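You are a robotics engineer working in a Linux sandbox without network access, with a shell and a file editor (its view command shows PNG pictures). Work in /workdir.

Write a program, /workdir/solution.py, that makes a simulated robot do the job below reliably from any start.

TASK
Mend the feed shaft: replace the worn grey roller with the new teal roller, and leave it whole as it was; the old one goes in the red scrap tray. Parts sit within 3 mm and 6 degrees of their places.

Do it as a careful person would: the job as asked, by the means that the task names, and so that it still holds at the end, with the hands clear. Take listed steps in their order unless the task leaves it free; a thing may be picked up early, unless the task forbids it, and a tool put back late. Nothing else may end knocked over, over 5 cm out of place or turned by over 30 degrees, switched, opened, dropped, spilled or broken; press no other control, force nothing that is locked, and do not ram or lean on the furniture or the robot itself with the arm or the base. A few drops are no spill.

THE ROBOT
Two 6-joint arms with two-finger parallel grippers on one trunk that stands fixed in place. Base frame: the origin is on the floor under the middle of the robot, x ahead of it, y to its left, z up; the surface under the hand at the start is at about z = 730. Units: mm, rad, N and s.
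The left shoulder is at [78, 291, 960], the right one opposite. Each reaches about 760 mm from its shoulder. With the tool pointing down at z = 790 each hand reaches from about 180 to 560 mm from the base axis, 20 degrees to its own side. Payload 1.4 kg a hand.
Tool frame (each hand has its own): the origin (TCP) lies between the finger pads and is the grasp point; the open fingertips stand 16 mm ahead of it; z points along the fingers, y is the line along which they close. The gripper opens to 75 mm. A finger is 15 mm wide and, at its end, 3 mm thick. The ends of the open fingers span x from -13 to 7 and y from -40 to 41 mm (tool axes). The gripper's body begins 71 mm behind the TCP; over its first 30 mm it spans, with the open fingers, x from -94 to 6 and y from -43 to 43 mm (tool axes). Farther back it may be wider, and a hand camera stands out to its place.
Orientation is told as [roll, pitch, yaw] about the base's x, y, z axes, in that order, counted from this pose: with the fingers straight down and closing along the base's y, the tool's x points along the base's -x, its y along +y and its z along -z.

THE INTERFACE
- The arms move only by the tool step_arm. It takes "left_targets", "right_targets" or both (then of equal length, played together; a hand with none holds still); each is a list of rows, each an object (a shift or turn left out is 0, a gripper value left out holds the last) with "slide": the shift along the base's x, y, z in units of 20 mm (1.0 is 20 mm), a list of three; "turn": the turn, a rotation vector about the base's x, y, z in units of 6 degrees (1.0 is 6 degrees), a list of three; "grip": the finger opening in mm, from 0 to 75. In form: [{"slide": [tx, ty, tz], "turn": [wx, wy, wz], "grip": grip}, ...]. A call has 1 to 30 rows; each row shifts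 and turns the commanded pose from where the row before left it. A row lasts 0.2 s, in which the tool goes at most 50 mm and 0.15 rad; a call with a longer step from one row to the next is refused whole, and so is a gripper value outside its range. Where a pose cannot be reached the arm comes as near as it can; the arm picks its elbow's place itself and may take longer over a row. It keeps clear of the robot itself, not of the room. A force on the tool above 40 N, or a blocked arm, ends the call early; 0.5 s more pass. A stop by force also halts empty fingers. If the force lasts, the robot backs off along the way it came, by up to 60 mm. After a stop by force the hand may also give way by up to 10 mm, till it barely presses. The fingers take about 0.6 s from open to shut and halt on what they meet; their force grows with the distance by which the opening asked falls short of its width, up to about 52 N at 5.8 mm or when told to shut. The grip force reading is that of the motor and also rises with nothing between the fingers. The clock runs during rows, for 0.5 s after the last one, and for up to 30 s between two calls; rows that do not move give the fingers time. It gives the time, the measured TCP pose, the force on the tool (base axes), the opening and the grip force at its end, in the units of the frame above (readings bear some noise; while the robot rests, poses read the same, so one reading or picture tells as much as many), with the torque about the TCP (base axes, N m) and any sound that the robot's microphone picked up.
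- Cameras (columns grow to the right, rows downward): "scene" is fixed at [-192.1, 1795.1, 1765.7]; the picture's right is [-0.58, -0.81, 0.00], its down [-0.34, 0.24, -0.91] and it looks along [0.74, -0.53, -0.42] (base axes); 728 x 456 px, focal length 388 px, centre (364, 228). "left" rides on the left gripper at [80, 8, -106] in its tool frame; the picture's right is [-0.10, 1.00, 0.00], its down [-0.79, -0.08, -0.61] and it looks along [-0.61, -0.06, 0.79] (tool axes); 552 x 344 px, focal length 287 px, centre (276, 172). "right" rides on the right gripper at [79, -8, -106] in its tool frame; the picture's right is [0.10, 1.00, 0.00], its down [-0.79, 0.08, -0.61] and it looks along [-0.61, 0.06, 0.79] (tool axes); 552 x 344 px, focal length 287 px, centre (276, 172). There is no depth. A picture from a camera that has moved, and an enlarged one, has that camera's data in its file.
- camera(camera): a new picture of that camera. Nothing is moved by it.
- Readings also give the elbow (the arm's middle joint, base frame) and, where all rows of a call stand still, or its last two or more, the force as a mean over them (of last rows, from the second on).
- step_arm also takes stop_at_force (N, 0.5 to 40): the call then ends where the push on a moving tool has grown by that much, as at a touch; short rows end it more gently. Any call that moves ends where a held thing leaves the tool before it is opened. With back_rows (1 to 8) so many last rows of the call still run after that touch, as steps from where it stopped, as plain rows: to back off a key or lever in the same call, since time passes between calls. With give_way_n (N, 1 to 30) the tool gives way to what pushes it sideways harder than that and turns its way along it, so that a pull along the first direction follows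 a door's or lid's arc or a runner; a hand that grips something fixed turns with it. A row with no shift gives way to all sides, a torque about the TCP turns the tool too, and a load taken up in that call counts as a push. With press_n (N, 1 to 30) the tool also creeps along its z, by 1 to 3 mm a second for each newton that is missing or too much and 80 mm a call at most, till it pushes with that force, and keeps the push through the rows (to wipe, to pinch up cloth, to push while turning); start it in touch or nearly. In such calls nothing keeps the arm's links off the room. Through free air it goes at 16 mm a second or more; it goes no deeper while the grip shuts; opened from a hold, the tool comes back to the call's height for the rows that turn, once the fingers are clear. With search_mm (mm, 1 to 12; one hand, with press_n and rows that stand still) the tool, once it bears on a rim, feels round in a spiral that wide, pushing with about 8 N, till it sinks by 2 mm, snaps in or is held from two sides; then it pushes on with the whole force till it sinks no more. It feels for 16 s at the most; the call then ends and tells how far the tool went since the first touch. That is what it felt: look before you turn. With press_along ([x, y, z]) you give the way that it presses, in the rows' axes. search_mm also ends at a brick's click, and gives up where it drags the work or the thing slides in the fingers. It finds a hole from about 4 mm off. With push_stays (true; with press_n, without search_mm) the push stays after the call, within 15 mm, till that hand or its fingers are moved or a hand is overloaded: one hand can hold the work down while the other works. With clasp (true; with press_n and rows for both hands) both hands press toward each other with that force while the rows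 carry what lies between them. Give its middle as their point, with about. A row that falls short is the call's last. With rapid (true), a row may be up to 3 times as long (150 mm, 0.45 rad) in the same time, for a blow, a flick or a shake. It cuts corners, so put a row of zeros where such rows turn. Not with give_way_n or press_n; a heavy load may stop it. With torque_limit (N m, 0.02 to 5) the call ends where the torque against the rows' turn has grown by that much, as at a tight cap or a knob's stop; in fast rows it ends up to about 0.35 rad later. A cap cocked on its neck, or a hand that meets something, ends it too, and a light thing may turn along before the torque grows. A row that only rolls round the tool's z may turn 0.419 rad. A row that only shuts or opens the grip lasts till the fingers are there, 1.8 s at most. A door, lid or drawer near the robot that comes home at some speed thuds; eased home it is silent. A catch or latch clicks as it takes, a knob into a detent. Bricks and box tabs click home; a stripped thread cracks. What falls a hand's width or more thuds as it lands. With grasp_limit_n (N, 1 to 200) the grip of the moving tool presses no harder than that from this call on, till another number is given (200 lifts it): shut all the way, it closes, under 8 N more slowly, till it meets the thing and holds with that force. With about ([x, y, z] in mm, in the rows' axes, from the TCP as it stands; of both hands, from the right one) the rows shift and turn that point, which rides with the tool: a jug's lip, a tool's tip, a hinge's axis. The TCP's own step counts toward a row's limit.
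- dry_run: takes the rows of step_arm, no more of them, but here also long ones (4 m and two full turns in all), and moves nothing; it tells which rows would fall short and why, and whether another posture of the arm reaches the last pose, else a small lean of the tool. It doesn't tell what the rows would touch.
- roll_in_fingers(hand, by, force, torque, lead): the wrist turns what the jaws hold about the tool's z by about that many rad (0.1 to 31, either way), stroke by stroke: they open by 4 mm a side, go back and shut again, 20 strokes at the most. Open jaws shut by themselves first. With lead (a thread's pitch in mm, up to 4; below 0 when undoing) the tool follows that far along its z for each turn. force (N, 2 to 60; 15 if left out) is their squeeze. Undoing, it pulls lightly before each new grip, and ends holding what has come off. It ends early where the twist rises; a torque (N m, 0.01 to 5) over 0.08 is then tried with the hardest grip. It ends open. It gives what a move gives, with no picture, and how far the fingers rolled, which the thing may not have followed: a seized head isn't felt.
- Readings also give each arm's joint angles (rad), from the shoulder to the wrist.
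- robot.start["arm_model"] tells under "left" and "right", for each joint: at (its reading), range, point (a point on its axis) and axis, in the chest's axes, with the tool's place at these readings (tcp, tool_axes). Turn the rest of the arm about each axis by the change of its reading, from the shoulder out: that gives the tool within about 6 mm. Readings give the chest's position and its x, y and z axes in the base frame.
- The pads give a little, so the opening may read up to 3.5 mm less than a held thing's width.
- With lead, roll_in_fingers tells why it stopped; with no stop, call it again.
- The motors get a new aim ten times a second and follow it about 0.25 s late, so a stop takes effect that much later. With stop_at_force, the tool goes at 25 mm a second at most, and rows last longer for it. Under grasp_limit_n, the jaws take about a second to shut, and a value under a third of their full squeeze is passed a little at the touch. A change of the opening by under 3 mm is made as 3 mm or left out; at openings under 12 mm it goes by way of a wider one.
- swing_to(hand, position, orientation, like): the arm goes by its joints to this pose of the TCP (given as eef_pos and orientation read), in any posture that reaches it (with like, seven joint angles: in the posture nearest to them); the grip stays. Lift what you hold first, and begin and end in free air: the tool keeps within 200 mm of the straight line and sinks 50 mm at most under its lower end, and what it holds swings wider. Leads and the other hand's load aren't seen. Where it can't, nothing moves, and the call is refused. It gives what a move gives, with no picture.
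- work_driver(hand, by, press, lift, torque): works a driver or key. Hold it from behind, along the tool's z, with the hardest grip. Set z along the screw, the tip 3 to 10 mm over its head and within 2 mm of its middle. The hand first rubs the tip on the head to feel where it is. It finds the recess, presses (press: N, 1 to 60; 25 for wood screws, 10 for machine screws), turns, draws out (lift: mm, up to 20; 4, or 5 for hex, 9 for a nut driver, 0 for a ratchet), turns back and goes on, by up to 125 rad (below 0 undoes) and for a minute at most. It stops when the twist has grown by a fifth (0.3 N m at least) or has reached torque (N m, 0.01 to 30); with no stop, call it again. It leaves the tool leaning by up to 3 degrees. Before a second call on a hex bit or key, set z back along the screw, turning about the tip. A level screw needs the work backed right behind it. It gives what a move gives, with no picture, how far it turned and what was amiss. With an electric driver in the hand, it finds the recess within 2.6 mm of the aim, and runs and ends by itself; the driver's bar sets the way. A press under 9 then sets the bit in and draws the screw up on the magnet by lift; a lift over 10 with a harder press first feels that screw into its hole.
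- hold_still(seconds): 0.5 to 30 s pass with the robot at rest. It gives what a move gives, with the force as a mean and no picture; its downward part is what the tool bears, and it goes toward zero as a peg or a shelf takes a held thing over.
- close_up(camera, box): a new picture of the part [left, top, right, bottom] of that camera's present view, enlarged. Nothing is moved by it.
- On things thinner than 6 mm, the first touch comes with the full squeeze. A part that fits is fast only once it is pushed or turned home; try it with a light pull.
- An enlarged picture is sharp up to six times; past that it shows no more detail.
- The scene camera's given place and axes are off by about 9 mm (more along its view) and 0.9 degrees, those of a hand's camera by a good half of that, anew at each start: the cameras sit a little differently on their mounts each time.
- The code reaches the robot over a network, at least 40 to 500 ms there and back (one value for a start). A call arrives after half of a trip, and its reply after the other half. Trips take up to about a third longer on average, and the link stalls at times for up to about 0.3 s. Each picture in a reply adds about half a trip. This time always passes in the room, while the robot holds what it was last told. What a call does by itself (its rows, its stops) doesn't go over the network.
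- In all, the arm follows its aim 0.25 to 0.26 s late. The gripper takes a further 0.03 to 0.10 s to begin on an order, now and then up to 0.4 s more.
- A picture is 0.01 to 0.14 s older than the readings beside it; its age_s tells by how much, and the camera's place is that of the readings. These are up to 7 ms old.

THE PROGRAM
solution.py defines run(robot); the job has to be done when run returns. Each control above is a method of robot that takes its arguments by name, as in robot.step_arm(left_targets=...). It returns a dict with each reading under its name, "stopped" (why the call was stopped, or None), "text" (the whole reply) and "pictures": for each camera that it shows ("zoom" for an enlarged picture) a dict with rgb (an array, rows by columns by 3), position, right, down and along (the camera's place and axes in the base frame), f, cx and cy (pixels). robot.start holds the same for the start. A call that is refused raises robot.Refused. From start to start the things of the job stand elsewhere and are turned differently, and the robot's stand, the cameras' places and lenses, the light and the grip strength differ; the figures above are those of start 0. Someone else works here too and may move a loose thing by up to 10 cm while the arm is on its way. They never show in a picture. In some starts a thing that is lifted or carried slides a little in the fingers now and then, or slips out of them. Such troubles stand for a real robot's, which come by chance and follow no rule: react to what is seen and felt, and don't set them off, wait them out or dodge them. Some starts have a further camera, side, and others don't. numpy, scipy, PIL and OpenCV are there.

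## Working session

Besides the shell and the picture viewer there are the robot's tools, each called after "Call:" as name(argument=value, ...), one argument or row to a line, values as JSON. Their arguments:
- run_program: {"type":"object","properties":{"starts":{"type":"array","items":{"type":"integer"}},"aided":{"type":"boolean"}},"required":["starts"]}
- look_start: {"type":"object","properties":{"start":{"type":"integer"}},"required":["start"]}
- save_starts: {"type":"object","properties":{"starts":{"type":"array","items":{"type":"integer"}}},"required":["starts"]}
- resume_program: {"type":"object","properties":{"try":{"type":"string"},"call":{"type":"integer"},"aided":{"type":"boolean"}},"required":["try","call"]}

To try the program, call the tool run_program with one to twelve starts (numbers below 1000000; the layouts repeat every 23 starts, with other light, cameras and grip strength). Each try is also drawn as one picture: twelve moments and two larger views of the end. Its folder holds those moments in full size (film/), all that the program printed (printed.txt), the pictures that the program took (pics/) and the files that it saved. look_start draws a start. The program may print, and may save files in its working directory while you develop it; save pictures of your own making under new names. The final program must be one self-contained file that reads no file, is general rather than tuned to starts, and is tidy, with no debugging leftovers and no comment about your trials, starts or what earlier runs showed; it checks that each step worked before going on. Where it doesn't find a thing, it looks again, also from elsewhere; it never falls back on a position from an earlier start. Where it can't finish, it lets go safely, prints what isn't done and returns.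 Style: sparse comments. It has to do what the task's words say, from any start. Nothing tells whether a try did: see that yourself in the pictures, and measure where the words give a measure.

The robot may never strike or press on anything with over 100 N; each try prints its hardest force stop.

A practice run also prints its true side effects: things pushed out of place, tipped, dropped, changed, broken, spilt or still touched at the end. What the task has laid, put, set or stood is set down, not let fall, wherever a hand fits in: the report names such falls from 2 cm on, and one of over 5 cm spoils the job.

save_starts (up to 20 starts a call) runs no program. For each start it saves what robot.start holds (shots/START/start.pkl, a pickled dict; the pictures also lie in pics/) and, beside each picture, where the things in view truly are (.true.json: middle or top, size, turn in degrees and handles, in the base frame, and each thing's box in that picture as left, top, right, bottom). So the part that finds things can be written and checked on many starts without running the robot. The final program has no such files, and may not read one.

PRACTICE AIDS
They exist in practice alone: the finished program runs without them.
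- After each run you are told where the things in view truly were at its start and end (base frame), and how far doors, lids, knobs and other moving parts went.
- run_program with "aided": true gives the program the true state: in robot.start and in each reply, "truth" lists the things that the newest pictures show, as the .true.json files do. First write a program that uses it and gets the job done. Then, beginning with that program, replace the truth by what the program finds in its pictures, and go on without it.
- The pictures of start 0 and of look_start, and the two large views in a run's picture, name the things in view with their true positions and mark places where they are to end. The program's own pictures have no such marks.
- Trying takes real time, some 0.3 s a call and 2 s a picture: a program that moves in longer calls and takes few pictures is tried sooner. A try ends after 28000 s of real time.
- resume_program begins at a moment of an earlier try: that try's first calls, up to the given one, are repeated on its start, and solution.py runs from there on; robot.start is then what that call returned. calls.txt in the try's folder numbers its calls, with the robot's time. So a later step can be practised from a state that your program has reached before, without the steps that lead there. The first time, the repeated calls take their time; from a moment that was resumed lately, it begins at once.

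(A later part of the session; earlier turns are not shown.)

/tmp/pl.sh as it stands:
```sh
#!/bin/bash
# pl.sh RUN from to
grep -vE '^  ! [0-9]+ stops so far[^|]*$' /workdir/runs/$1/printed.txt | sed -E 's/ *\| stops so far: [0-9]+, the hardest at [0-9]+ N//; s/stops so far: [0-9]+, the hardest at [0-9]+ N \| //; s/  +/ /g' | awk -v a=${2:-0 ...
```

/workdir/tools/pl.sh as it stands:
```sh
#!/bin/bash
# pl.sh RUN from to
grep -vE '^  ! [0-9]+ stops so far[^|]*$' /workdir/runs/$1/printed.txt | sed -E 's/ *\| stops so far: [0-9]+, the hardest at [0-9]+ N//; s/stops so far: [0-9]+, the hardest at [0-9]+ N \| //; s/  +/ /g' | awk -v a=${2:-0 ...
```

```bash
cd /workdir; cat src/d_hand.py src/e_cell.py
```

```text
Shot = namedtuple("Shot", "picture camera read q gap beside")


class Hand:
    def __init__(self, robot, side, sounds):
        start = robot.start
        self.robot, self.side, self.sounds, self.other = robot, side, sounds, None
        self.arm = Arm(start["arm_model"][side], Pose(start["chest position"], np.array(start["chest axes"]).T))
        self.shoulder = self.arm.points[0]
        self.offsets, self.lag, self.mount = np.zeros(6), np.zeros(6), Pose()
        self.white = white_of(start["pictures"][side]["rgb"])
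        self.note(start)
        self.command = self.read
        self.whole = self.load = self.seen = self.held = None
        self.blocked = False
        self.home = Pose([260, np.sign(self.shoulder[1]) * 340, TABLE + 230], attitude(0, rad(10)))

    def note(self, reply):
        side = self.side
        turn = Rotation.from_euler("xyz", reply[side + "_orientation"]).as_matrix()
        self.read = Pose(reply[side + "_eef_pos"], turn @ attitude(0, 0))
        self.q = np.array(reply[side + "_joint angles"])[JOINTS]
        self.gap, self.force = reply[side + "_finger_gap"], np.array(reply[side + "_ft_force"])

    def drift(self, q):
        """What takes the tool's pose as read to its pose in the world."""
        return self.arm.forward(q + self.offsets)[0] * self.arm.forward(q)[0].inv

    @property
    def pose(self):
        return self.drift(self.q) * self.read

    @property
    def lost_load(self):
        return self.load and self.gap < 6

    def yaw_to(self, point):
        return bearing((point - self.shoulder).T)

    def aim(self, goal, push=(0, 0, 0)):
        """The command that holds the tool at goal while it pushes with that force."""
        q = self.q + self.arm.inverse(goal)[0] - self.arm.inverse(self.pose)[0]
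        tool, jacobian = self.arm.forward(q)
        bent = self.arm.forward(q + jacobian[:3].T @ push / 1000 / JOINT_STIFFNESS)[0]
        wanted = bent * tool.inv * self.drift(q).inv * goal
        return Pose(wanted.p + self.lag[:3], spin(self.lag[3:]) @ wanted.R)

    def play(self, rows, **options):
        """Runs the rows and tells whether all of them were carried out."""
        for first in range(0, len(rows), 30):
            try:
                reply = self.robot.step_arm(**{self.side + "_targets": rows[first:first + 30]}, **options)
            except self.robot.Refused as refusal:
                self.rebase()
                raise Trouble(f"a move was refused: {refusal}") from None
            self.note(reply)
            self.other.note(reply)
            self.sounds += [sound for sound in reply.get("heard", "").split(", ") if sound in ("snap", "pop")]
            self.blocked = bool(reply["stopped"])
            done = not self.blocked and "out of reach" not in reply["text"]
            if not done:
                self.rebase()
            if self.lost_load:
                raise Trouble(f"the {self.load.name} slipped out of the {self.side} hand")
            if not done:
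                return False
        return True

    def rebase(self):
        self.command = Pose(self.read.p + self.lag[:3], spin(self.lag[3:]) @ self.read.R)

    def move(self, *goals, step=40, push=(0, 0, 0), learn=0.4, rest=1, **options):
        """Goes through the goals by at most step a row; learn is the share of the final miss to allow for later."""
        rows = []
        for goal in goals:
            command = self.aim(goal, push)
            shift, turn = command.p - self.command.p, spin_of(command.R @ self.command.R.T)
            count = int(max(norm(shift) / step, norm(turn) / 0.12)) + 1
            rows += [{"slide": (shift / count / 20).tolist(), "turn": (turn / count / rad(6)).tolist()}] * count
            self.command = command
        done = self.play(rows + [{}] * rest, **options)
        if done:
            lag = np.r_[self.command.p - self.read.p, spin_of(self.command.R @ self.read.R.T)]
            self.lag += learn * (lag - self.lag)
        return done

    def raised(self, pose, height):
        """The pose lifted to a height, with the fingers leaning out or in as far as the reach demands."""
        hinge = heading(self.yaw_to(pose.p) - np.pi / 2)
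        place = pose.p + UP * max(height - pose.p[2], 0)
        poses = [Pose(place, spin(hinge * lean) @ pose.R) for lean in rad([0, 12, -15, 24, -30, 40, -45])]
        return next((pose for pose in poses if self.arm.reaches(pose, 0.06)), poses[0])

    def travel(self, goal, alone=True):
        """Goes up, across above everything on the table, and down to the goal; alone, the other hand makes room."""
        if alone:
            self.other.withdraw()
        for extra in (0, 70):
            here = self.pose
            height = max(TABLE + 185, min(here.p[2], goal.p[2])) + extra
            first, last = self.raised(here, height), self.raised(goal, height)
            route = [first, self.raised(first.toward(last, 0.5), height), last] * (not alike(here, goal, 60, 0.3))
            if self.move(*route, goal, step=22 if self.load else 40) or alike(self.pose, goal, 15, 0.1):
                return
            if self.blocked:
                break
        self.arm.missed = self.arm.missed[-3:] + [goal]
        raise Trouble(f"the {self.side} hand didn't get where it should")

    def withdraw(self):
        if norm(self.pose.p - self.home.p) > 30:
            self.travel(self.home, alone=False)

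    def viewpoints(self, point, distance, turn):
        """Poses from which the camera sees a point clear of the fingers."""
        for share, pitch in product((1, 0.5, 0), rad([15, 25, 5, -5, 35, -15])):
            pose = looking_at(point, distance, self.yaw_to(point) + share * turn, pitch, rad(22))
            if self.arm.reaches(pose):
                yield pose

    def approach(self, goal, back, within=1.4, tries=3):
        """Comes to the goal the same way at each try, so that the joints' friction can be allowed for."""
        for _ in range(tries):
            self.move(goal + back, step=15, learn=0, rest=0)
            self.move(goal, step=4, learn=0.7)
            if norm(self.pose.p - goal.p) < within:
                return

    def feel_down(self, force, depth=0, **options):
        """Lets the load sink as far as it goes under a light push."""
        self.play([{}] * min(3 + int(depth / 2.5), 30), press_n=force, press_along=[0, 0, -1], **options)
        self.rebase()

    def grip(self, opening):
        self.load = None
        self.play([{"grip": float(opening)}, {}, {}], grasp_limit_n=200)

    def squeeze(self, force):
        self.play([{"grip": 0.0}, {}], grasp_limit_n=force)

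    def close_on(self, part, place, width):
        self.grip(0)
        if not min(width, part.body.radius + part.body.flat) - 4.5 < self.gap < max(width, 2 * part.body.radius) + 2:
            self.grip(min(width + 20, 75))
            raise Trouble(f"the fingers missed the {part.name}")
        self.load = part
        self.seen = self.held = part.pinched(self.pose.inv * place, self.gap)

    def carrying(self, place):
        """The tool pose that brings the load to a place."""
        return place * self.held.inv

    def touch_down(self, goal):
        """Lowers the load till it bears on something, and tells how far above the goal that was."""
        for force in (4, 6, 9):
            self.move(goal - 8 * UP, step=2, learn=0, rest=0, stop_at_force=force)
            if self.pose.p[2] - goal.p[2] < 3:
                break
        return self.pose.p[2] - goal.p[2]

    def slide(self, goal):
        """Moves the load along the shaft, easing it free where it binds."""
        way = unit(goal.p - self.pose.p)
        self.move(goal + way * min(5 - norm(goal.p - self.pose.p), 0), step=3, learn=0, rest=0)
        for attempt in range(6):
            if self.move(goal, step=5, learn=0, stop_at_force=6 + attempt):
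                return
            here = goal - way * (norm(goal.p - self.pose.p) + 2)
            self.rock(here, way, rad(3))
        raise Trouble(f"the {self.load.name} sticks on the shaft")

    def rock(self, tool, axis, angle, **options):
        """Turns the load to and fro about its middle."""
        middle = (tool * self.held).p
        turns = [Pose(middle, spin(axis * angle * k)) * Pose(-middle) for k in (0, 1, -1, 0)]
        self.move(*[turn * tool for turn in turns], step=2, learn=0, **options)

    def shoot(self, point=None, span=None):
        """A picture, enlarged to span millimetres from top to bottom round the point if one is given."""
        if point is None:
            self.whole = self.framed(self.robot.camera(camera=self.side)["pictures"][self.side])
            return self.whole
        whole = self.view(self.whole._replace(read=self.read, q=self.q), bare=True)
        half = whole.size / 2 * np.clip(span / whole.grain(point) / whole.size[1], 1 / 6, 1)
        middle = np.clip(whole.project(point), half, whole.size - half)
        box = np.round(np.r_[middle - half, middle + half]).astype(int).tolist()
        return self.framed(self.robot.close_up(camera=self.side, box=box)["pictures"]["zoom"])

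    def framed(self, picture):
        axes = Rotation.from_matrix(np.array([picture[k] for k in ("right", "down", "along")]).T).as_matrix()
        picture = dict(picture, rgb=np.uint8(np.minimum(picture["rgb"] / self.white + 0.5, 255)))
        return Shot(picture, self.read.inv * Pose(picture["position"], axes), self.read, self.q, self.gap,
                    (self.other.read, self.other.q, self.other.gap))

    def view(self, shot, bare=False):
        tool = self.drift(shot.q) * shot.read
        read, q, gap = shot.beside
        blocks = [] if bare else gripper_blocks(tool, shot.gap)[1:] + gripper_blocks(self.other.drift(q) * read, gap)
        return View(shot.picture, tool * self.mount * shot.camera, blocks)

    def look(self, point=None, span=None):
        return self.view(self.shoot(point, span))

    def calibrate_mount(self, shots):
        """Finds where the camera truly sits from the outline of the fingers."""
        views = [View(shot.picture, shot.camera) for shot in shots]
        shape = partial(finger_outline, shots[0].gap)
        shifts = grid((14, 0.7), (14, 0.7), (18, 2)) @ views[0].camera.R.T
        widest = sorted(views, key=lambda view: view.focal)[:3]
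        start = Pose(shifts[sum(match(view, shape, Pose(), shifts) for view in widest).argmax()])
        found = fit(views, shape, start, (5, 5, 0.006, 0.006), (4, 3, 2, 2))
        self.mount = found.pose.inv
        return found.quality


def calibrate_joints(hands, sightings, guess):
    """Finds the joint offsets that make all sightings (hand, shot, stand in tool axes) agree on one upright stand."""
    def misses(x):
        for hand, offsets in zip(hands, x[2:].reshape(-1, 6)):
            hand.offsets = offsets.copy()
        middle = np.r_[x[:2], TABLE + 60]
        seen = [hand.drift(shot.q) * shot.read * stand for hand, shot, stand in sightings]
        return np.concatenate([np.r_[pose(60 * UP) - middle, 150 * pose.axis[:2]] for pose in seen] + [x[2:] / 0.05])

    start = np.r_[guess[:2], np.zeros(6 * len(hands))]
    best = least_squares(misses, start, loss="soft_l1", f_scale=1.5, x_scale=np.r_[1, 1, [0.003] * 6 * len(hands)]).x
    return np.r_[best[:2], TABLE], np.median(np.abs(misses(best)))
class Cell:
    """What is known of the table, and the ways to find it out."""

    def __init__(self, robot):
        self.sounds = ["snap"]  # the cap's snaps and pops so far; it starts out fast
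        self.hands = self.left, self.right = Hand(robot, "left", self.sounds), Hand(robot, "right", self.sounds)
        self.left.other, self.right.other = self.right, self.left
        self.stand = self.tray = self.table = None
        self.stack = [WORN] + MENDED[1:]
        self.places, self.last_seen = {}, {}
        self.tried, self.avoided = [], []  # places searched in vain, and places where something was in the way
        self.setbacks = 0

    @property
    def variation(self):
        """From -1 to 1, another after each setback, so that a second look is from elsewhere."""
        return np.sin(2.4 * self.setbacks)

    @property
    def cap_fast(self):
        return self.sounds[-1] == "snap"

    def seat(self, part, height=None):
        return self.stand * Pose(UP * (part.seat if height is None else height))

    def scan(self):
        """Pictures of the whole table, as (hand, shot)."""
        scans = []
        for hand in self.hands:
            side = np.sign(hand.shoulder[1])
            for yaw, pitch in ((15, 3), (25, 28), (-15, 20)):
                place = [290, side * (190 + 50 * self.variation), TABLE + 260]
                hand.travel(Pose(place, attitude(rad(-side * yaw), rad(pitch))))
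                scans.append((hand, hand.shoot()))
        return scans

    def past_stand(self, view):
        """The view, told that the stand hides what lies behind it."""
        return view.without(grid((22, 22), (22, 22), (68, 68)) + self.stand.p + 68 * UP)

    def survey(self):
        scans = self.scan()
        middle, reach = np.array([500, 0, TABLE]), (210, 360)
        for place in search([hand.view(shot) for hand, shot in scans], unkeyed(assembly(self.stack)), middle, reach):
            sightings = self.calibrate(place)
            if sightings:
                break
        else:
            raise Trouble("the feed shaft wasn't found")
        close = [hand.view(shot) for hand, shot, _ in sightings]
        self.turn_stand(close, [hand.drift(shot.q) * shot.read * stand for hand, shot, stand in sightings])
        views = [self.past_stand(hand.view(shot)) for hand, shot in scans]
        self.table = TableMap(views + [self.past_stand(view) for view in close], self.stand)
        self.tray = self.tray_in(views, middle)
        for point in self.candidates(views, NEW)[:1]:
            self.last_seen[NEW] = point

    def calibrate(self, place):
        """Looks at the stand from several sides and calibrates both arms on it."""
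        shape, sightings = unkeyed(assembly(self.stack)), []
        for hand in self.hands:
            shots, stand = [], Pose(place)
            for pitch, turn, back, height in ((8, 0, 130, 170), (29, 29, 110, 120), (46, 0, 130, 90),
                                              (29, -29, 110, 120), (29, 0, 90, 130)):
                yaw = hand.yaw_to(stand.p) + rad(turn + 10 * self.variation)
                goal = Pose(stand.p + height * UP - back * heading(yaw), attitude(yaw, rad(pitch)))
                if not hand.arm.reaches(goal, 0.05):
                    continue
                hand.move(goal) if shots else hand.travel(goal)
                shot = hand.shoot(stand(60 * UP), 210)
                found = track(hand.view(shot), shape, stand, 25 if shots else 55, (30, 30, 0.1, 0.01), 0.06)
                if found:
                    shots.append(shot)
                    stand = found
                elif not shots:
                    break
            if len(shots) < 3:
                return None
            hand.calibrate_mount(shots)
            for shot in shots:
                found = track(hand.view(shot), shape, stand, 25, (30, 30, 0.1, 0.01), 0.06)
                sightings += [(hand, shot, shot.read.inv * found)] if found else []
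        place, error = calibrate_joints(self.hands, sightings, place)
        if error > 1.5:
            raise Trouble("the views of the shaft don't agree")
        self.stand = Pose(place)
        return sightings

    def turn_stand(self, views, poses):
        """Finds which way the shaft's flat faces from the flat of the roller on it."""
        shape = assembly(self.stack)
        poses = [Pose(pose.p, swing(UP, pose.axis)) for pose in poses]
        turn = best_turn(views, [s if s.radius > s.flat > 5 else s._replace(edges="") for s in shape], poses)
        fits = [fit([view], shape, pose.turned(turn), (3, 3, 0.02, 0.2)) for view, pose in zip(views, poses)]
        self.stand = upright(self.stand.p, turn + np.median([wrap(found.pose.yaw - turn) for found in fits]))

    def unknown_ground(self, points):
        """Which points are over something other than table, board or tray that may be tall, being far enough off."""
        far = norm(points[:, :2]) > norm(self.stand.p[:2]) - 20
        return far & self.table.foreign[self.table.index(points)] & ~self.over_tray(points, 40)

    def over_tray(self, points, margin):
        tray = np.inf if self.tray is None else self.tray
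        return norm((points - tray)[..., :2]) < 60 + margin

    def clear_above(self, points):
        return not (self.unknown_ground(points) & (points[:, 2] < TABLE + 285)).any()

    def face(self, hand, point, turn=0.0, distance=330):
        """Brings the hand's camera to bear on a point from above, if it can."""
        for away in (distance, 410, 490):
            for pose in hand.viewpoints(point, away, rad(turn + 12 * self.variation)):
                if self.clear_above(pose(gripper_points(75))):
                    hand.travel(pose)
                    return True
        return False

    def sight_stand(self, hand):
        """Updates the stand's pose from a new picture, which it returns."""
        view = hand.look(self.stand(62 * UP), 175)
        found = track(view, assembly(self.stack), upright([*self.stand.p[:2], TABLE], self.stand.yaw), 10,
                      (5, 3, 0.01, 0.001))
        if not found:
            raise Trouble("the shaft isn't where it was")
        self.stand = found
        if WORN in self.stack and GEAR in self.stack:
            self.stand = found.turned(self.stand_turn(view))
        return view

    def flat_turn(self, view, roller):
        """How far a roller on the shaft is turned from the stand."""
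        fits = [fit([view], [roller.body], self.seat(roller).turned(turn), (0.7, 1, 0.001, 0.2))
                for turn in rad([-8, 0, 8])]
        return wrap(max(fits, key=lambda found: found.evidence).pose.yaw - self.stand.yaw)

    def stand_turn(self, view):
        """How far the stand has turned: roughly by the worn roller's flat, finely by the gear's teeth."""
        rough = 0.6 * self.flat_turn(view, WORN)
        gear = fit([view], GEAR.solids[:2], self.seat(GEAR).turned(rough), (0.5, 1, 0.001, 0.001)).pose
        return rough + tooth_phase(view, gear)

    def seated(self, view, part):
        solids = [solid for solid in part.solids if solid.edges != "o"]
        found = fit([view], solids, hunt(view, solids, self.seat(part), 2), (0.5, 1.5, 0.001, 0.05))
        near = norm(found.pose.p - self.seat(part).p) < 4
        return near and found.quality > 0.4 and colour_share(view, solids, found.pose)[0] > 0.5

    def find_stand(self):
        """Finds the stand again, and whether a missing part has come down its shaft."""
        hand, shape, old = self.left, unkeyed(assembly(self.stack)), np.r_[self.stand.p[:2], TABLE]
        views, poses = [], []
        for turn in (25, -25):
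            self.face(hand, self.stand(70 * UP), turn, 290)
            places = [self.stand.p] if poses else [old] + search([hand.look()], shape, old, (120, 120), 2)
            for place in places:
                view = hand.look(place + 62 * UP, 190)
                found = track(view, shape, upright(place, self.stand.yaw), 12, (10, 2, 0.01, 0.001))
                if found:
                    self.stand, views, poses = found, views + [view], poses + [found]
                    break
        if not poses:
            raise Trouble("the feed shaft wasn't found again")
        if self.stack and norm(self.stand.p - old) > 8:
            self.turn_stand(views, poses)
        for part in [WORN] + MENDED:
            if self.is_lost(part) and part.seat == MENDED[len(self.stack) % 5].seat and self.seated(views[-1], part):
                self.stack.append(part)

    def is_lost(self, part):
        return part not in [*self.stack, *self.places, self.left.load, self.right.load]

    @staticmethod
    def tray_in(views, near):
        """The middle of the scrap tray, from the view that shows it most completely."""
        best = (0.35, None)
        for view in views:
            pixels = blob(view, "red", near)
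            if pixels is not None:
                points = view.at_height(pixels, TABLE + 20)[:, :2].astype(np.float32)
                centre, sides, _ = cv2.minAreaRect(points)
                misfit = np.abs(np.array(sides) / 128 - 1).max()
                if misfit < best[0]:
                    best = (misfit, np.r_[centre, TABLE + 4])
        return best[1]

    def find_tray(self, hand):
        tray = self.tray
        for _ in range(3):
            if tray is None:
                tray = self.tray_in([owner.view(shot) for owner, shot in self.scan()], self.stand.p)
            if tray is not None and self.face(hand, tray, distance=380):
                expected, tray = tray, self.tray_in([hand.look()], tray)
                if tray is not None and norm(tray - expected) < 25:
                    self.tray = tray
                    return
        raise Trouble("the scrap tray wasn't found")

    def candidates(self, views, part):
        """Where the part may lie, the likeliest first."""
        cells = (grid((270, 3), (570, 3), (0, 1)) + [470, 0, TABLE]).reshape(181, -1, 3)
        weights = 1.0 * (norm(cells - self.stand.p) > 30)
        weights *= np.min([norm((cells - hand.shoulder)[..., :2]) for hand in self.hands], 0) < 690
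        if part.colour not in HUES:
            known = [place(other.corners) for other, place in self.places.items()] + [self.stand(corners_of(STAND))]
            views = [reduce(View.without, known, view) for view in views]
            room, board = self.table.at(cells)
            weights *= np.where(self.over_tray(cells, 55) | (board > -12), 1, np.clip(room / 24, 0.05, 1))
            weights *= np.clip((norm(cells - self.stand.p) - 45) / 25, 0, 1)
        for point in self.tried:
            weights[norm((cells - point)[..., :2]) < 25] *= 0.3
        if part in self.last_seen:
            weights /= 1 + (norm((cells - self.last_seen[part])[..., :2]) / 200) ** 2
        return likely_places(views, part, cells + (part.middle + 2 * UP), weights)

    def two_views(self, point):
        """Close views of a point from different sides, as (hand, view)."""
        for hand, turn in product(sorted(self.hands, key=lambda hand: norm(hand.shoulder - point)), (-30, 30)):
            if self.face(hand, point, turn):
                view = self.past_stand(hand.look(point, 110))
                if view.shows(point[None])[0]:
                    yield hand, view

    def inspect(self, part, point):
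        """Notes the part's pose if two views show it near the point."""
        for _ in range(2):
            views = list(islice(self.two_views(point), 2))
            found = recognise([view for _, view in views], part, point) if len(views) == 2 else None
            if found is None or not -12 < part.foot(found)[2] - TABLE < 26:
                return False
            expected, point = point, found(part.middle)
            if norm(point - expected) < 18:
                break
        if part is GEAR and stands(found):
            view = views[-1][0].look(point, 50)
            found = track(view, unkeyed(part.solids), found, 5, (3, 1, 0.001, 0.001))
            if not found:
                return False
            found = found.turned(key_turn(view, found))
            found = found.turned(tooth_phase(view, found))
        self.places[part] = found
        return True

    def find(self, part):
        """Looks for a part where it was last seen, then all over the table."""
        if part in self.last_seen and self.inspect(part, self.last_seen[part]):
            return
        views = [self.past_stand(hand.view(shot)) for hand, shot in self.scan()]
        for point in self.candidates(views, part):
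            if self.inspect(part, point):
                return self.tried.clear()
            self.tried.append(point)
        raise Trouble(f"the {part.name} wasn't found")

    def lose(self, part, point):
        self.places.pop(part, None)
        self.last_seen[part] = np.r_[point[:2], TABLE + 4] + part.middle
```

```bash
cd /workdir; /tmp/pl.sh 045_start31 150 212; echo ------; /tmp/pl.sh 045_start37 285 322; echo -----; /tmp/pl.sh 045_start54 288 322
```

```text
[152] find_tray [544.86 193.56 734. ] q [] F [ 1. -0. -0.] gap 54.8
[152] pick R teal G(yaw -10 pitch 36)
[156] sight True <[ 416.4 -283.1 736.3] tilt [0.1 0.2] yaw -19> q [0.62] F [ 0. -0. 1.] gap 56.0
[162] close_on q [] F [ 1. 1. -0.] gap 35.0
[164] see_load <[-7.3 0.4 20.9] tilt [33.2 -6. ] z-0.81 yaw -10> q [0.37 0.27 0.24] F [-1. -0. -2.] gap 35.0
[164] set_down R <[ 372.9 -117.8 730. ] tilt [-0.2 0.1] yaw 80>
[166] see_load <[-7.6 1.2 20.9] tilt [33.1 -6.3] z-0.81 yaw -11> q [0.63 0.63] F [-1. 0. 2.] gap 35.0
 ! 168 stopped in row 10 []
[168] touch_down -1.3 q [] F [1. 0. 2.] gap 35.0
[171] sight True <[ 374.5 -120.5 728.8] tilt [-0. -0.] yaw 81> q [0.67] F [-1. -1. -1.] gap 55.0
[171] pick R teal G(yaw -90 pitch 36)
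[174] sight True <[ 375.3 -125.6 728.6] tilt [-0. -0.] yaw 78> q [0.7] F [-0. 0. 1.] gap 48.0
[180] close_on q [] F [ 0. -0. 0.] gap 27.8
[182] see_load <[-4.3 8.9 24.8] tilt [ 0.6 -33.7] z-0.81 yaw -89> q [0.43 0.25 0.24] F [ 2. 2. -2.] gap 27.8
[182] put_on R
[186] sight_stand q [0.9] F [1. 0. 1.] gap 74.8
[186] watch True q [0.9] F [1. 0. 1.] gap 74.8
[188] see_load <[-4.5 10.2 25.8] tilt [ 1.6 -33.7] z-0.81 yaw -87> q [0.68 0.68] F [0. 0. 1.] gap 27.8
[191] gauge <[ 0.9 3.7 133. ] tilt [ 0.2 -0.1] yaw -1> q [0.99 0.9 0.71] F [1. 1. 0.] gap 27.8
[195] gauge <[ -0.4 0.9 128.6] tilt [ 0. -0.] yaw -0> q [0.99 0.9 0.63] F [1. 1. 2.] gap 27.8
[196] feel_down <[ 0.3 0.5 117.5] tilt [-0.2 0.1] yaw -0> q [] F [-1. -0. 0.] gap 27.5
[197] feel_down <[ 0.5 0.1 98.3] tilt [-0.2 0.2] yaw 0> q [] F [-5. -3. 5.] gap 27.5
[197] threaded True q [] F [-5. -3. 5.] gap 27.5
[198] feel_down <[ 0.3 0.4 97.2] tilt [-0.2 0.3] yaw 0> q [] F [-2. -2. 5.] gap 27.5
[201] feel_down <[ 0.1 0.4 71.9] tilt [ 0. -0.] yaw 0> q [] F [-1. -0. 3.] gap 27.8
[204] feel_down <[ 0. 0.6 61.3] tilt [-0.1 0.1] yaw 0> q [] F [-5. -2. 8.] gap 27.8
[207] feel_down <[-0.2 0.5 57.3] tilt [-0.1 -0.3] yaw 0> q [] F [-9. -5. 9.] gap 27.8
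[210] sight_stand q [0.67] F [ 3. 3. -1.] gap 47.8
[210] seated True q [0.54]
[210] pick L spacer G(yaw -180 pitch 30)
------
[286] sight True <[409.5 69. 733.5] tilt [-0. 0.] yaw 176> q [0.9] F [-1. -1. 2.] gap 36.7
[292] close_on q [] F [-0. -1. 2.] gap 15.6
[294] see_load <[ 5.1 -2.2 19. ] tilt [-24.8 14.3] z-0.87 yaw 150> q [1. 1.] F [ 0. 0. -2.] gap 15.6
[294] put_on L
[298] sight_stand q [0.83] F [-2. -3. 1.] gap 75.0
[298] watch True q [0.83] F [-2. -3. 1.] gap 75.0
[300] see_load <[ 4.6 -2.1 18.8] tilt [-24.8 14.3] z-0.87 yaw 150> q [0.93 0.93] F [-0. -1. 2.] gap 15.6
[303] gauge <[ -1.5 1.3 128.7] tilt [0.1 0.2] yaw -0> q [0.75 0.79 0.9 ] F [-0. 0. 2.] gap 15.6
[307] gauge <[ -0.2 1.2 128.4] tilt [ 0.2 -0.1] yaw 0> q [0.78 0.8 0.87] F [0. 0. 2.] gap 15.6
[308] feel_down <[ 0.3 0.9 122.6] tilt [0.1 0.1] yaw 0> q [] F [-1. 1. 6.] gap 15.6
[309] feel_down <[ 0.2 0.5 118.2] tilt [0.1 0.1] yaw 0> q [] F [-1. 1. 11.] gap 15.6
[311] gauge <[ -0.2 0.2 117.7] tilt [0.1 0.1] yaw 0> q [0.76 0.83 0.66] F [-1. 1. 11.] gap 15.6
[311] threaded True q [0.76 0.83 0.66] F [-1. 1. 11.] gap 15.6
[311] push_cap L <[471.7 141.3 867.7] tilt [ 24.7 -14.5] z-0.87 yaw -30> 24
 ! 313 heard: snap 
[318] sight_stand q [0.74] F [ 3. -0. -1.] gap 35.6
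[318] seated True q [0.73]
[318] check
-----
[288] sight_stand q [0.71] F [ 3. -1. -1.] gap 51.7
[288] seated True q [0.88]
[288] pick L cap G(yaw -180 pitch 30)
[292] sight True <[431. 123.1 730.3] tilt [-0. 0.] yaw 144> q [0.78] F [-0. 1. 2.] gap 36.9
[296] close_on q [] F [-1. 0. 2.] gap 15.9
[298] see_load <[ 6.1 -0.1 19.3] tilt [-28.6 0.1] z-0.87 yaw 180> q [1. 1.] F [ 1. 0. -3.] gap 15.9
[298] put_on L
[302] sight_stand q [0.78] F [-0. -0. 2.] gap 74.6
[302] watch True q [0.78] F [-0. -0. 2.] gap 74.6
[304] see_load <[ 6.7 -0. 19.6] tilt [-28.6 0.1] z-0.87 yaw 180> q [0.97 0.97] F [-4. 2. -0.] gap 15.9
[307] gauge <[ -1.7 -1.3 131.2] tilt [-0.1 -0. ] yaw -0> q [0.72 0.75 0.9 ] F [ 1. -1. 2.] gap 15.9
[311] gauge <[ 0.1 0.5 126.9] tilt [ 0.1 -0. ] yaw -0> q [0.68 0.76 0.9 ] F [ 3. -2. 0.] gap 15.9
[312] feel_down <[ -0.3 0.2 117. ] tilt [0.4 0.1] yaw -0> q [] F [-1. 1. 9.] gap 15.9
[314] gauge <[ -0.3 0.2 116.9] tilt [0.4 0.1] yaw -0> q [0.74 0.73 0.87] F [-1. 1. 9.] gap 15.9
[314] threaded True q [0.74 0.73 0.87] F [-1. 1. 9.] gap 15.9
[314] push_cap L <[466.7 30.6 867.6] tilt [ 19.3 -21.3] z-0.87 yaw -47> 24
 ! 316 heard: snap 
[321] sight_stand q [0.71] F [ 2. -2. 0.] gap 35.9
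[321] seated True q [0.76]
[321] check
```

```bash
cd /workdir; cat src/a_base.py src/b_shapes.py; cat devlib.py | head -120
```

```text
"""Replace the worn roller of the feed shaft and put the shaft together again.

World frame: the robot's base frame, with each arm's joint errors calibrated out by sight.
A part's frame has its origin at the middle of its lower end, z along its axis and x toward its flat.
"""
from collections import namedtuple
from copy import copy
from dataclasses import dataclass
from functools import cached_property, lru_cache, partial, reduce
from itertools import combinations, islice, product

import cv2
import numpy as np
from scipy.optimize import least_squares
from scipy.spatial import ConvexHull, KDTree
from scipy.spatial.transform import Rotation

TABLE = 730.0
UP = np.array([0.0, 0.0, 1.0])
CAMERA, WRIST = np.array([80, 0, -106]), np.array([0, 0, -210])  # in tool axes
JOINTS = [0, 1, 3, 4, 5, 6]
JOINT_STIFFNESS = np.array([300, 300, 300, 22, 22, 22.0])  # N m / rad
LEAST_ELBOW_BEND = 0.48
rad = np.radians


class Trouble(Exception):
    pass


def norm(v):
    return np.sqrt(np.square(v).sum(-1))


def unit(v):
    return v / np.maximum(norm(v), 1e-9)[..., None]


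def wrap(angle):
    return (angle + np.pi) % (2 * np.pi) - np.pi


def heading(angle):
    return np.array([np.cos(angle), np.sin(angle), 0.0])


def bearing(v):
    return np.arctan2(v[1], v[0])


def spin(vector):
    return cv2.Rodrigues(np.asarray(vector, float))[0]


def spin_of(matrix):
    return Rotation.from_matrix(matrix).as_rotvec()


def swing(a, b):
    """The smallest rotation that takes direction a to direction b."""
    axis = np.cross(a, b)
    return spin(unit(axis) * np.arctan2(norm(axis), a @ b))


def attitude(yaw, pitch, roll=0.0):
    """Tool axes with the fingers leaning from straight down toward yaw, then rolled about themselves."""
    return spin(UP * yaw) @ spin([0, -pitch, 0]) @ np.diag([-1.0, 1, -1]) @ spin(UP * roll)


class Pose:
    def __init__(self, p=(0, 0, 0), R=np.eye(3)):
        self.p, self.R = np.array(p, float), np.array(R, float)

    def __call__(self, points):
        return np.asarray(points, float) @ self.R.T + self.p

    def __mul__(self, other):
        return Pose(self(other.p), self.R @ other.R)

    def __add__(self, shift):
        return Pose(self.p + shift, self.R)

    def __sub__(self, shift):
        return Pose(self.p - shift, self.R)

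    @property
    def inv(self):
        return Pose(-self.p @ self.R, self.R.T)

    @property
    def axis(self):
        return self.R[:, 2]

    @property
    def yaw(self):
        return bearing(swing(self.axis, UP) @ self.R[:, 0])

    def nudged(self, x):
        """Shifted by x[:3] and turned by x[3:], both in its own axes."""
        return self * Pose(x[:3], spin(x[3:]))

    def turned(self, angle):
        return Pose(self.p, self.R @ spin(UP * angle))

    def toward(self, other, share):
        return Pose(self.p + share * (other.p - self.p), spin(share * spin_of(other.R @ self.R.T)) @ self.R)


def alike(a, b, distance, angle):
    return norm(a.p - b.p) < distance and np.trace(a.R.T @ b.R) > 1 + 2 * np.cos(angle)


def upright(p, yaw=0.0):
    return Pose(p, spin(UP * yaw))


def stands(place):
    return place.axis[2] > np.cos(rad(8))


class Arm:
    def __init__(self, model, chest):
        self.at = np.array(model["at"])[JOINTS]
        self.low, self.high = np.array(model["range"])[JOINTS].T
        self.points = chest(model["point"])[JOINTS]
        self.axes = unit(np.array(model["axis"])[JOINTS] @ chest.R.T)
        self.tool = chest * Pose(model["tcp"], Rotation.from_matrix(np.array(model["tool_axes"]).T).as_matrix())
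        self.missed = []

    def chain(self, q):
        """The tool's pose, and the places and directions of the joints' axes."""
        link, points, axes = Pose(), [], []
        for point, axis, angle in zip(self.points, self.axes, q - self.at):
            points.append(link(point))
            axes.append(link.R @ axis)
            turn = spin(axis * angle)
            link = link * Pose(point - turn @ point, turn)
        return link * self.tool, points, axes

    def forward(self, q):
        """The tool's pose and its Jacobian."""
        tool, points, axes = self.chain(q)
        return tool, np.hstack([np.cross(axes, tool.p - points), axes]).T

    def inverse(self, goal):
        """Joint angles for a pose, and by how much they miss it."""
        q = self.at.copy()
        q[0] += self.axes[0][2] * wrap(bearing(goal.p - self.points[0]) - bearing(self.points[3] - self.points[0]))
        q[3:] = 0.7, np.pi / 2, 0
        weight = np.array([1, 1, 1, 200, 200, 200])
        for _ in range(30):
            tool, jacobian = self.forward(q)
            miss = weight * np.r_[goal.p - tool.p, spin_of(goal.R @ tool.R.T)]
            if norm(miss) < 0.02:
                break
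            jacobian = jacobian * weight[:, None]
            step = np.linalg.solve(jacobian.T @ jacobian + 20 * np.eye(6), jacobian.T @ miss)
            q = np.clip(q + step * min(1, 0.5 / np.abs(step).max()), self.low, self.high)
        return q, norm(miss)

    def skeleton(self, goal):
        """Points along the arm's links when the tool is at the goal."""
        joints = [*self.chain(self.inverse(goal)[0])[1], goal(-90 * UP)]
        return np.linspace(joints[:-1], joints[1:], 12).reshape(-1, 3)

    def meets_body(self, goal, margin=0):
        camera, wrist = goal([CAMERA, WRIST])
        return (camera[0] < 205 + margin and camera[2] < 900 + margin or goal.p[0] < 230 + margin and goal.p[2] < 870
                or norm((camera - self.points[0])[:2]) < 115 + margin and camera[2] < 1020 or wrist[0] < 110 + margin)

    def reaches(self, goal, margin=0.1):
        if (self.meets_body(goal, 200 * margin) or norm(goal(WRIST) - self.points[0]) > 560
                or any(alike(goal, pose, 40, 0.25) for pose in self.missed)):
            return False
        q, miss = self.inverse(goal)
        return miss < 1 and min(*(q - self.low), *(self.high - q), q[2] - LEAST_ELBOW_BEND) > margin


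# edges, the outlines to rely on: s sides, b bottom, t top, n near rim, c corners of the flat, o mouth of a bore
Solid = namedtuple("Solid", "radius low high edges colour bevels flat", defaults=(None, (0, 0), np.inf))
ROUND_BORE, KEYED_BORE = Solid(4.3, 0, 0, "o"), Solid(4.3, 0, 0, "o", flat=3.3)


@dataclass(eq=False)
class Part:
    name: str
    solids: list
    seat: float  # height of its lower end above the table when on the shaft
    hold: float  # height of the fingertips on it
    pitch: float = rad(30)
    reversible: bool = True

    def __post_init__(self):
        self.body = self.solids[0]
        self.colour = next(solid.colour for solid in self.solids if solid.colour)
        self.length = max(solid.high for solid in self.solids)
        self.middle = UP * self.length / 2
        self.flatted = self.body.flat < self.body.radius
        self.keyed = any(solid.flat < solid.radius for solid in self.solids)

    @cached_property
    def corners(self):
        return corners_of(self.solids)

    def resting(self, point, axes):
        """Its pose when it touches a level surface with its middle above a point of it."""
        return Pose(point - np.r_[(axes @ self.middle)[:2], (self.corners @ axes[2]).min()], axes)

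    def foot(self, pose):
        """The point below its middle, level with its lowest corner."""
        return np.r_[pose(self.middle)[:2], pose(self.corners)[:, 2].min()]

    def pinched(self, held, gap):
        """Its pose in the tool's frame once the pads have squared and centred it."""
        across = held.R[1]
        by_flat = self.flatted and gap < self.body.radius + self.body.flat + 1
        square = across * ([0, 0, 1] if abs(across[2]) > 0.7 else [1, 0, 0] if by_flat else [1, 1, 0])
        held = Pose(held(self.middle), held.R @ swing(unit(square), across)) * Pose(-self.middle)
        extent = held(self.corners)[:, 1]
        return held - np.array([0, extent.max() + extent.min(), 0]) / 2

    def rests(self):
        """The ways in which it can be turned when it lies still."""
        turns = [spin(UP * yaw) for yaw in rad(np.arange(0, 360, 15))]
        ends = [np.eye(3)] + [spin([np.pi, 0, 0])] * (not self.reversible)
        sides = [spin([0, -np.pi / 2, 0])] + [spin([0, np.pi / 2, 0])] * self.flatted
        return (turns if self.flatted else ends) + [turn @ side for side in sides for turn in turns]


def bored(solids, bore):
    return solids + [bore, bore._replace(low=solids[-1].high, high=solids[-1].high)]


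def roller(name, colour):
    solids = [Solid(18, 0.5, 29.5, "sbtnc", colour, flat=10), Solid(8.4, 29.5, 30, "t", None, (0, 0.4))]
    return Part(name, bored(solids, KEYED_BORE), 30, 11, rad(36))


WORN, NEW = roller("worn grey roller", "grey"), roller("new teal roller", "teal")
SPACER = Part("spacer", bored([Solid(7.5, 0, 16, "sbt", "yellow", (0.3, 0.5))], ROUND_BORE), 60, 4)
FEED = Part("feed roller", bored([Solid(12, 0.7, 25.3, "sbt", "black", (0.9, 0.9)),
                                  Solid(8, 25.3, 26, "tn", None, (0, 0.4))], ROUND_BORE), 76, 8)
GEAR = Part("gear", bored([Solid(16.9, 0, 8, "s"), Solid(8, 8, 14, "sbtn", "grey", (0, 0.4))], KEYED_BORE),
            102, 2, reversible=False)
CAP = Part("cap", [Solid(8.5, 0, 14, "sbt", "blue", (0.3, 1.2)), ROUND_BORE], 117, 3, reversible=False)
MENDED = [NEW, SPACER, FEED, GEAR, CAP]
TEETH, FIRST_GAP = 32, rad(-1.5)  # the gear's teeth, and where a gap lies from its key

BOARD, BASE_TOP, SHAFT_TOP = 9.0, 18.0, 124.0
THREADED = SHAFT_TOP - 12
STAND = [Solid(45, 2, BASE_TOP, "st", "dark", (0, 2.5)), Solid(11, BASE_TOP, 20, ""), Solid(7.5, 20, 30, "")]

# a finger's corners as (x, thickness, z) in tool axes
FINGER_EDGES = [[(5.3, 0, 16), (-5.4, 0, 16), (-19.5, 0, -0.6), (-34.3, 0, -26.2)],
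                [(5.3, 0, 16), (5.7, 2.66, 16), (5.85, 7.57, -11.5), (5.8, 19.1, -38.6)]]
FINGER_BLOCKS = [[(6, 3, 16), (-6, 3, 16), (-20, 5, 0), (6, 8, -12), (-38, 14, -27), (6, 15, -27)],
                 [(-38, 14, -27), (6, 15, -27), (-95, 20, -49), (6, 38, -52), (-95, 38, -60)]]
TIP = np.array([5.5, 0, 16])
CAMERA_BLOCK = [(x, y, z) for x, z in ((0, -100), (0, -130), (96, -88), (96, -124)) for y in (-24, 24)]
PALM = [(x, y, z) for x in (-95, 8) for y in (-45, 45) for z in (-100, -61)]


def assembly(parts):
    """The stand with these parts on its shaft."""
    solids = [s._replace(low=s.low + part.seat, high=s.high + part.seat)
              for part in parts for s in part.solids if s.edges != "o"]
    bare = solids[-1].high if solids else STAND[-1].high
    return STAND + solids + [Solid(4, bare, SHAFT_TOP - 1.5, "st", flat=3)] * (bare < SHAFT_TOP)


def unkeyed(solids):
    """The same solids without the outlines that depend on their turn."""
    return [solid._replace(edges="") if solid.flat < solid.radius else solid for solid in solids]


@lru_cache(None)
def section(solid):
    """Points round a solid's cross-section and the outward normals there."""
    corner = np.arccos(min(solid.flat / solid.radius, 1))
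    angle = np.linspace(corner, 2 * np.pi - corner, 180)
    normals = np.c_[np.cos(angle), np.sin(angle), 0 * angle]
    rim = solid.radius * normals
    if corner:
        rim = np.vstack([rim, np.linspace(rim[-1], rim[0], 70)])
        normals = np.vstack([normals, np.tile([1.0, 0, 0], (70, 1))])
    return rim, normals


def corners_of(solids):
    return np.vstack([section(solid)[0][::5] + z * UP for solid in solids for z in (solid.low, solid.high)])


def solid_edges(solid, eye, step):
    rim, normals = section(solid)
    along = normals[:, [1, 0, 2]] * [-1, 1, 0]
    ahead = ((eye - rim) * normals).sum(1)
    facing = ahead > 0
    turning = facing != np.roll(facing, 1)
    usable = np.arange(len(rim)) % max(1, round(step * 29 / solid.radius)) == 0
    if solid.edges == "o":
        out = UP if solid.high else -UP
        above = eye @ out - solid.high
        usable &= above > 0.2 * norm(eye)
        key = norm(rim) < solid.radius - 0.01
        mouth, sunk = usable & ~key, usable & (key | (above > ahead))
        points = np.vstack([(rim + 0.7 * normals)[mouth], (rim - 0.7 * out)[sunk]]) + solid.high * UP
        return points, np.vstack([along[mouth], along[sunk]])
    usable[(np.flatnonzero(turning)[:, None] + np.arange(-4, 4)) % len(rim)] = False
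    lines = turning & ("s" in solid.edges)
    if "c" in solid.edges:
        lines[[0, 180]] |= facing[[0, 180]]
    low, high = solid.low + solid.bevels[0] + 0.7, solid.high - solid.bevels[1] - 0.7
    points = [(rim[lines, None] + np.arange(low, high, step)[:, None] * UP).reshape(-1, 3)]
    tangents = [np.tile(UP, (len(points[0]), 1))]
    for mark, height, sign, bevel in zip("bt", (solid.low, solid.high), (-1, 1), solid.bevels):
        above = sign * (eye[2] - height)
        keep = usable & (mark in solid.edges) & ((facing != (above > 0)) | (above > 0) & ("n" in solid.edges))
        inner = ((ahead + above > 0) != (above > 0))[:, None]
        points.append((rim + height * UP - bevel * np.where(inner, normals, sign * UP))[keep])
        tangents.append(along[keep])
    return np.vstack(points), np.vstack(tangents)


def in_sight(points, eye, solid, solids):
    """Which points of one solid the others leave visible."""
    others = [other[:3] for other in solids if other is not solid and "o" not in (solid.edges, other.edges)]
    radius, low, high = np.reshape(others, (-1, 3)).T[..., None]
    way = eye - points
    ends = (np.array([low + 0.3, high - 0.3]) - points[:, 2]) / (way[:, 2] + 1e-9)
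    first, last = np.maximum(ends.min(0), 0), ends.max(0)
    nearest = -(points * way)[:, :2].sum(1) / (way[:, :2] ** 2).sum(1)
    at = points[:, :2] + np.clip(nearest, first, np.maximum(first, last))[..., None] * way[:, :2]
    return ~((last > first) & (norm(at) < radius + 0.5)).any(0)


def outline(solids, eye, step):
    """Points on the visible edges of stacked cylinders, and the tangents there."""
    points, tangents = [np.zeros((0, 3))], [np.zeros((0, 3))]
    for solid in solids:
        if solid.edges:
            marks, along = solid_edges(solid, eye, step)
            seen = in_sight(marks, eye, solid, solids)
            points.append(marks[seen])
            tangents.append(along[seen])
    return np.vstack(points), np.vstack(tangents)


def patches(solids, eye):
    """For each coloured solid, its colour and visible points on its surface."""
    for solid in solids:
        if solid.colour:
            radius = min(solid.radius, solid.flat)
            ring = radius * np.array([heading(bearing(eye) + a) for a in (-0.6, 0, 0.6, -1.6, 1.6)])
            points = np.vstack([ring[:3] + UP * (solid.low + k * (solid.high - solid.low)) for k in (0.3, 0.7)]
                               + [0.85 * ring + UP * solid.high])
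            points = points[in_sight(points, eye, solid, solids)]
            if len(points):
                yield solid.colour, points


def finger_outline(gap, eye, _step):
    points, tangents = [], []
    for side in (-1, 1):
        for corners in FINGER_EDGES[int(side * eye[1] > gap / 2 - 8):]:
            corners = (np.array(corners) + [0, gap / 2, 0]) * [1, side, 1]
            for a, b in zip(corners, corners[1:]):
                share = np.linspace(0.15, 0.85, 2 + int(norm(b - a) / 3))[:, None]
                points.append(a + share * (b - a))
                tangents.append(unit(b - a) + 0 * share)
    return np.vstack(points), np.vstack(tangents)


def gripper_corners(gap):
    blocks = [np.array(CAMERA_BLOCK), np.array(PALM) * [1, 1 + gap / 112, 1]]
    for block in map(np.array, FINGER_BLOCKS):
        block = np.vstack([block, block * [1, 0, 1]]) + [0, gap / 2, 0]
        blocks += [block, block * [1, -1, 1]]
    return blocks


def gripper_blocks(pose, gap):
    """The gripper as convex blocks, its camera first, each given by its bounding planes."""
    return [ConvexHull(pose(block)).equations for block in gripper_corners(gap)]


@lru_cache(None)
def gripper_points(gap):
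    points = [a + share * (b - a) for block in gripper_corners(gap) for a, b in combinations(block, 2)
              for share in np.linspace(0, 1, 2 + int(norm(b - a) / 15))]
    return np.array(points)


def tip_at(point, yaw, pitch):
    """The tool pose that puts the lowest corners of the fingers on either side of a point."""
    axes = attitude(yaw, pitch)
    return Pose(point - axes @ TIP, axes)


def looking_at(point, distance, yaw, pitch, ahead):
    """The tool pose whose camera has a point at that distance, and at an angle ahead of where the fingers point."""
    axes = attitude(yaw, pitch)
    return Pose(point - distance * attitude(yaw, pitch + ahead)[:, 2] - axes @ CAMERA, axes)
import pickle, time
np.set_printoptions(precision=2, suppress=True, linewidth=200)


def overlay(view, shape, pose, s=1, reach=2.5):
    im = cv2.resize((255 * (view.rgb[..., ::-1] / 255.) ** .7).astype('u1'), None, fx=s, fy=s, interpolation=cv2.INTER_CUBIC)
    P, T, _ = seen_edges(view, shape, pose, 3 * view.grain(pose.p))
    if len(P):
        q, n, w = view.edges(pose(P), T @ pose.R.T, reach); u = view.project(pose(P)); e = ((u - q) * n).sum(1)
        for a, b, c in zip(u, e, w):
            cv2.circle(im, tuple(np.round((a + .5) * s - .5).astype(int).tolist()), 1 if s > 1 else 0, (0, 255, 0) if abs(b) < 1 and c > .3 else (0, 0, 255), -1)
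    return im


def sheet(ims, out, cols=3):
    h = max(i.shape[0] for i in ims); w = max(i.shape[1] for i in ims)
    M = np.zeros(((len(ims) + cols - 1) // cols * h, cols * w, 3), 'u1')
    for k, i in enumerate(ims):
        M[k // cols * h:k // cols * h + i.shape[0], k % cols * w:k % cols * w + i.shape[1]] = i
    cv2.imwrite(out, M)


def ps(p):
    return '%s tilt %s%s yaw %.0f' % (p.p.round(1), np.degrees(p.axis[:2]).round(1), '' if p.axis[2] > .9 else ' z%.2f' % p.axis[2], np.degrees(p.yaw))


NC, MOST = [0], [560]


class Done(BaseException):
    pass


PARTS = dict(WORN=WORN, NEW=NEW, SPACER=SPACER, FEED=FEED, GEAR=GEAR, CAP=CAP)


def dry(x):
    t = type(x).__name__
    if t == 'Pose': return ('@P', x.p, x.R)
    if t == 'Part': return ('@T', x.name)
    if t == 'Hand': return ('@H', x.side)
    if t == 'Solid': return ('@O', tuple(x))
    if t == 'TableMap': return ('@M', x.__dict__)
    if t == 'Shot': return ('@S', dry(list(x._replace(picture=dict(x.picture, rgb=None)))))
    if t == 'dict': return {dry(k): dry(v) for k, v in x.items()}
    if t in ('list', 'tuple', 'set'): return type(x)(dry(v) for v in x)
    return x


def wet(x, job=None):
    if type(x) is tuple and x and isinstance(x[0], str) and x[0][:1] == '@':
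        if x[0] == '@P': return Pose(*x[1:])
        if x[0] == '@T': return next(p for p in PARTS.values() if p.name == x[1])
        if x[0] == '@H': return getattr(job, x[1])
        if x[0] == '@O': return Solid(*x[1])
        if x[0] == '@M': m = TableMap.__new__(TableMap); m.__dict__.update(x[1]); return m
        if x[0] == '@S':
            s = Shot(*wet(x[1])); s.picture['rgb'] = np.zeros((344, 552, 3), 'u1'); return s
    if type(x) is dict: return {wet(k, job): wet(v, job) for k, v in x.items()}
    if type(x) in (list, tuple, set): return type(x)(wet(v, job) for v in x)
    return x


def state_of(c):
    return [dry({k: v for k, v in o.__dict__.items() if k not in ('robot', 'arm')}) for o in (c, c.left, c.right)]


class Spy:
    """Records every reply and state. past=(run, n): starts from that run's state after call n; robot None: replays the rest."""
    def __init__(s, robot, past=None):
        s.robot, s.states, s.past = robot, {}, []
        s.Refused = getattr(robot, 'Refused', KeyError)
        if past:
            old = pickle.load(open('/workdir/' + past[0] + '/rec.pkl', 'rb')); n = past[1]
            s.log = old[:n + 1]; s.start = s.thaw(old[0][2]); NC[0] = n
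            if robot is None: s.past = old[n + 1:]
            s.job = c = Job(s); s.last = s.thaw(old[n][2])
            if n:
                s.states = {k: v for k, v in pickle.load(open('/workdir/' + past[0] + '/states.pkl', 'rb'))[0].items() if k <= n}
                for o, d in zip((c, c.left, c.right), s.states[n]): o.__dict__.update(wet(d, c))
                c.left.sounds = c.right.sounds = c.sounds
        else:
            s.last = s.start = robot.start; s.log = [('start', {}, s.freeze(s.start))]; NC[0] = 0
            s.job = Job(s)

    def freeze(s, r):
        return dict(r, pictures={k: dict(p, rgb=cv2.imencode('.png', p['rgb'])[1].tobytes()) for k, p in r.get('pictures', {}).items()})

    def thaw(s, r):
        return dict(r, pictures={k: dict(p, rgb=cv2.imdecode(np.frombuffer(p['rgb'], 'u1'), 1)) for k, p in r.get('pictures', {}).items()})

    def mark(s):
        s.states[NC[0]] = state_of(s.job)

    def save(s):
        pickle.dump(s.log, open('rec.pkl', 'wb'))
        pickle.dump((s.states, [(n, [(v, dry(c), b) for v, c, b in vs], dry(shape), dry(r.pose), r.quality, r.share)
                                for n, vs, shape, r in FITS if not callable(shape)]), open('states.pkl', 'wb'))

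    def __getattr__(s, name):
        def call(**kw):
            while s.past and name in ('camera', 'close_up') and s.past[0][0] == 'step_arm':
                s.log.append(s.past.pop(0)); NC[0] += 1; print('  (replay skips a move)')
            if s.past and name == 'step_arm' and s.past[0][0] != name:
                print('  (replay drops a move)'); return s.thaw([x for x in s.log if x[0] == name][-1][2])
            if s.past:
                item = s.past.pop(0); r = s.thaw(item[2])
            elif s.robot is None or NC[0] > MOST[0]:
                raise Done()
            else:
                r = getattr(s.robot, name)(**kw); item = (name, kw, s.freeze(r))
            s.log.append(item); NC[0] += 1; s.last = r
            for p in r.get('pictures', {}).values(): p['call'] = NC[0]
            ex = [l for l in r['text'].split('\n') if l and not l.startswith(('left_', 'right_', 'time_s', 'chest', 'left joints', 'right joints', 'head pan', 'stops so far'))]
            if name not in ('camera', 'close_up') and (ex or r['stopped']):
                print('  !', NC[0], str(r['stopped'])[:18] if 'as was asked' in str(r['stopped']) else ' | '.join(ex).replace('; the commanded pose is now the measured one', '')[:220], [e for e in ex if 'heard' in e] if 'as was asked' in str(r['stopped']) else '')
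            return r
        return call
```

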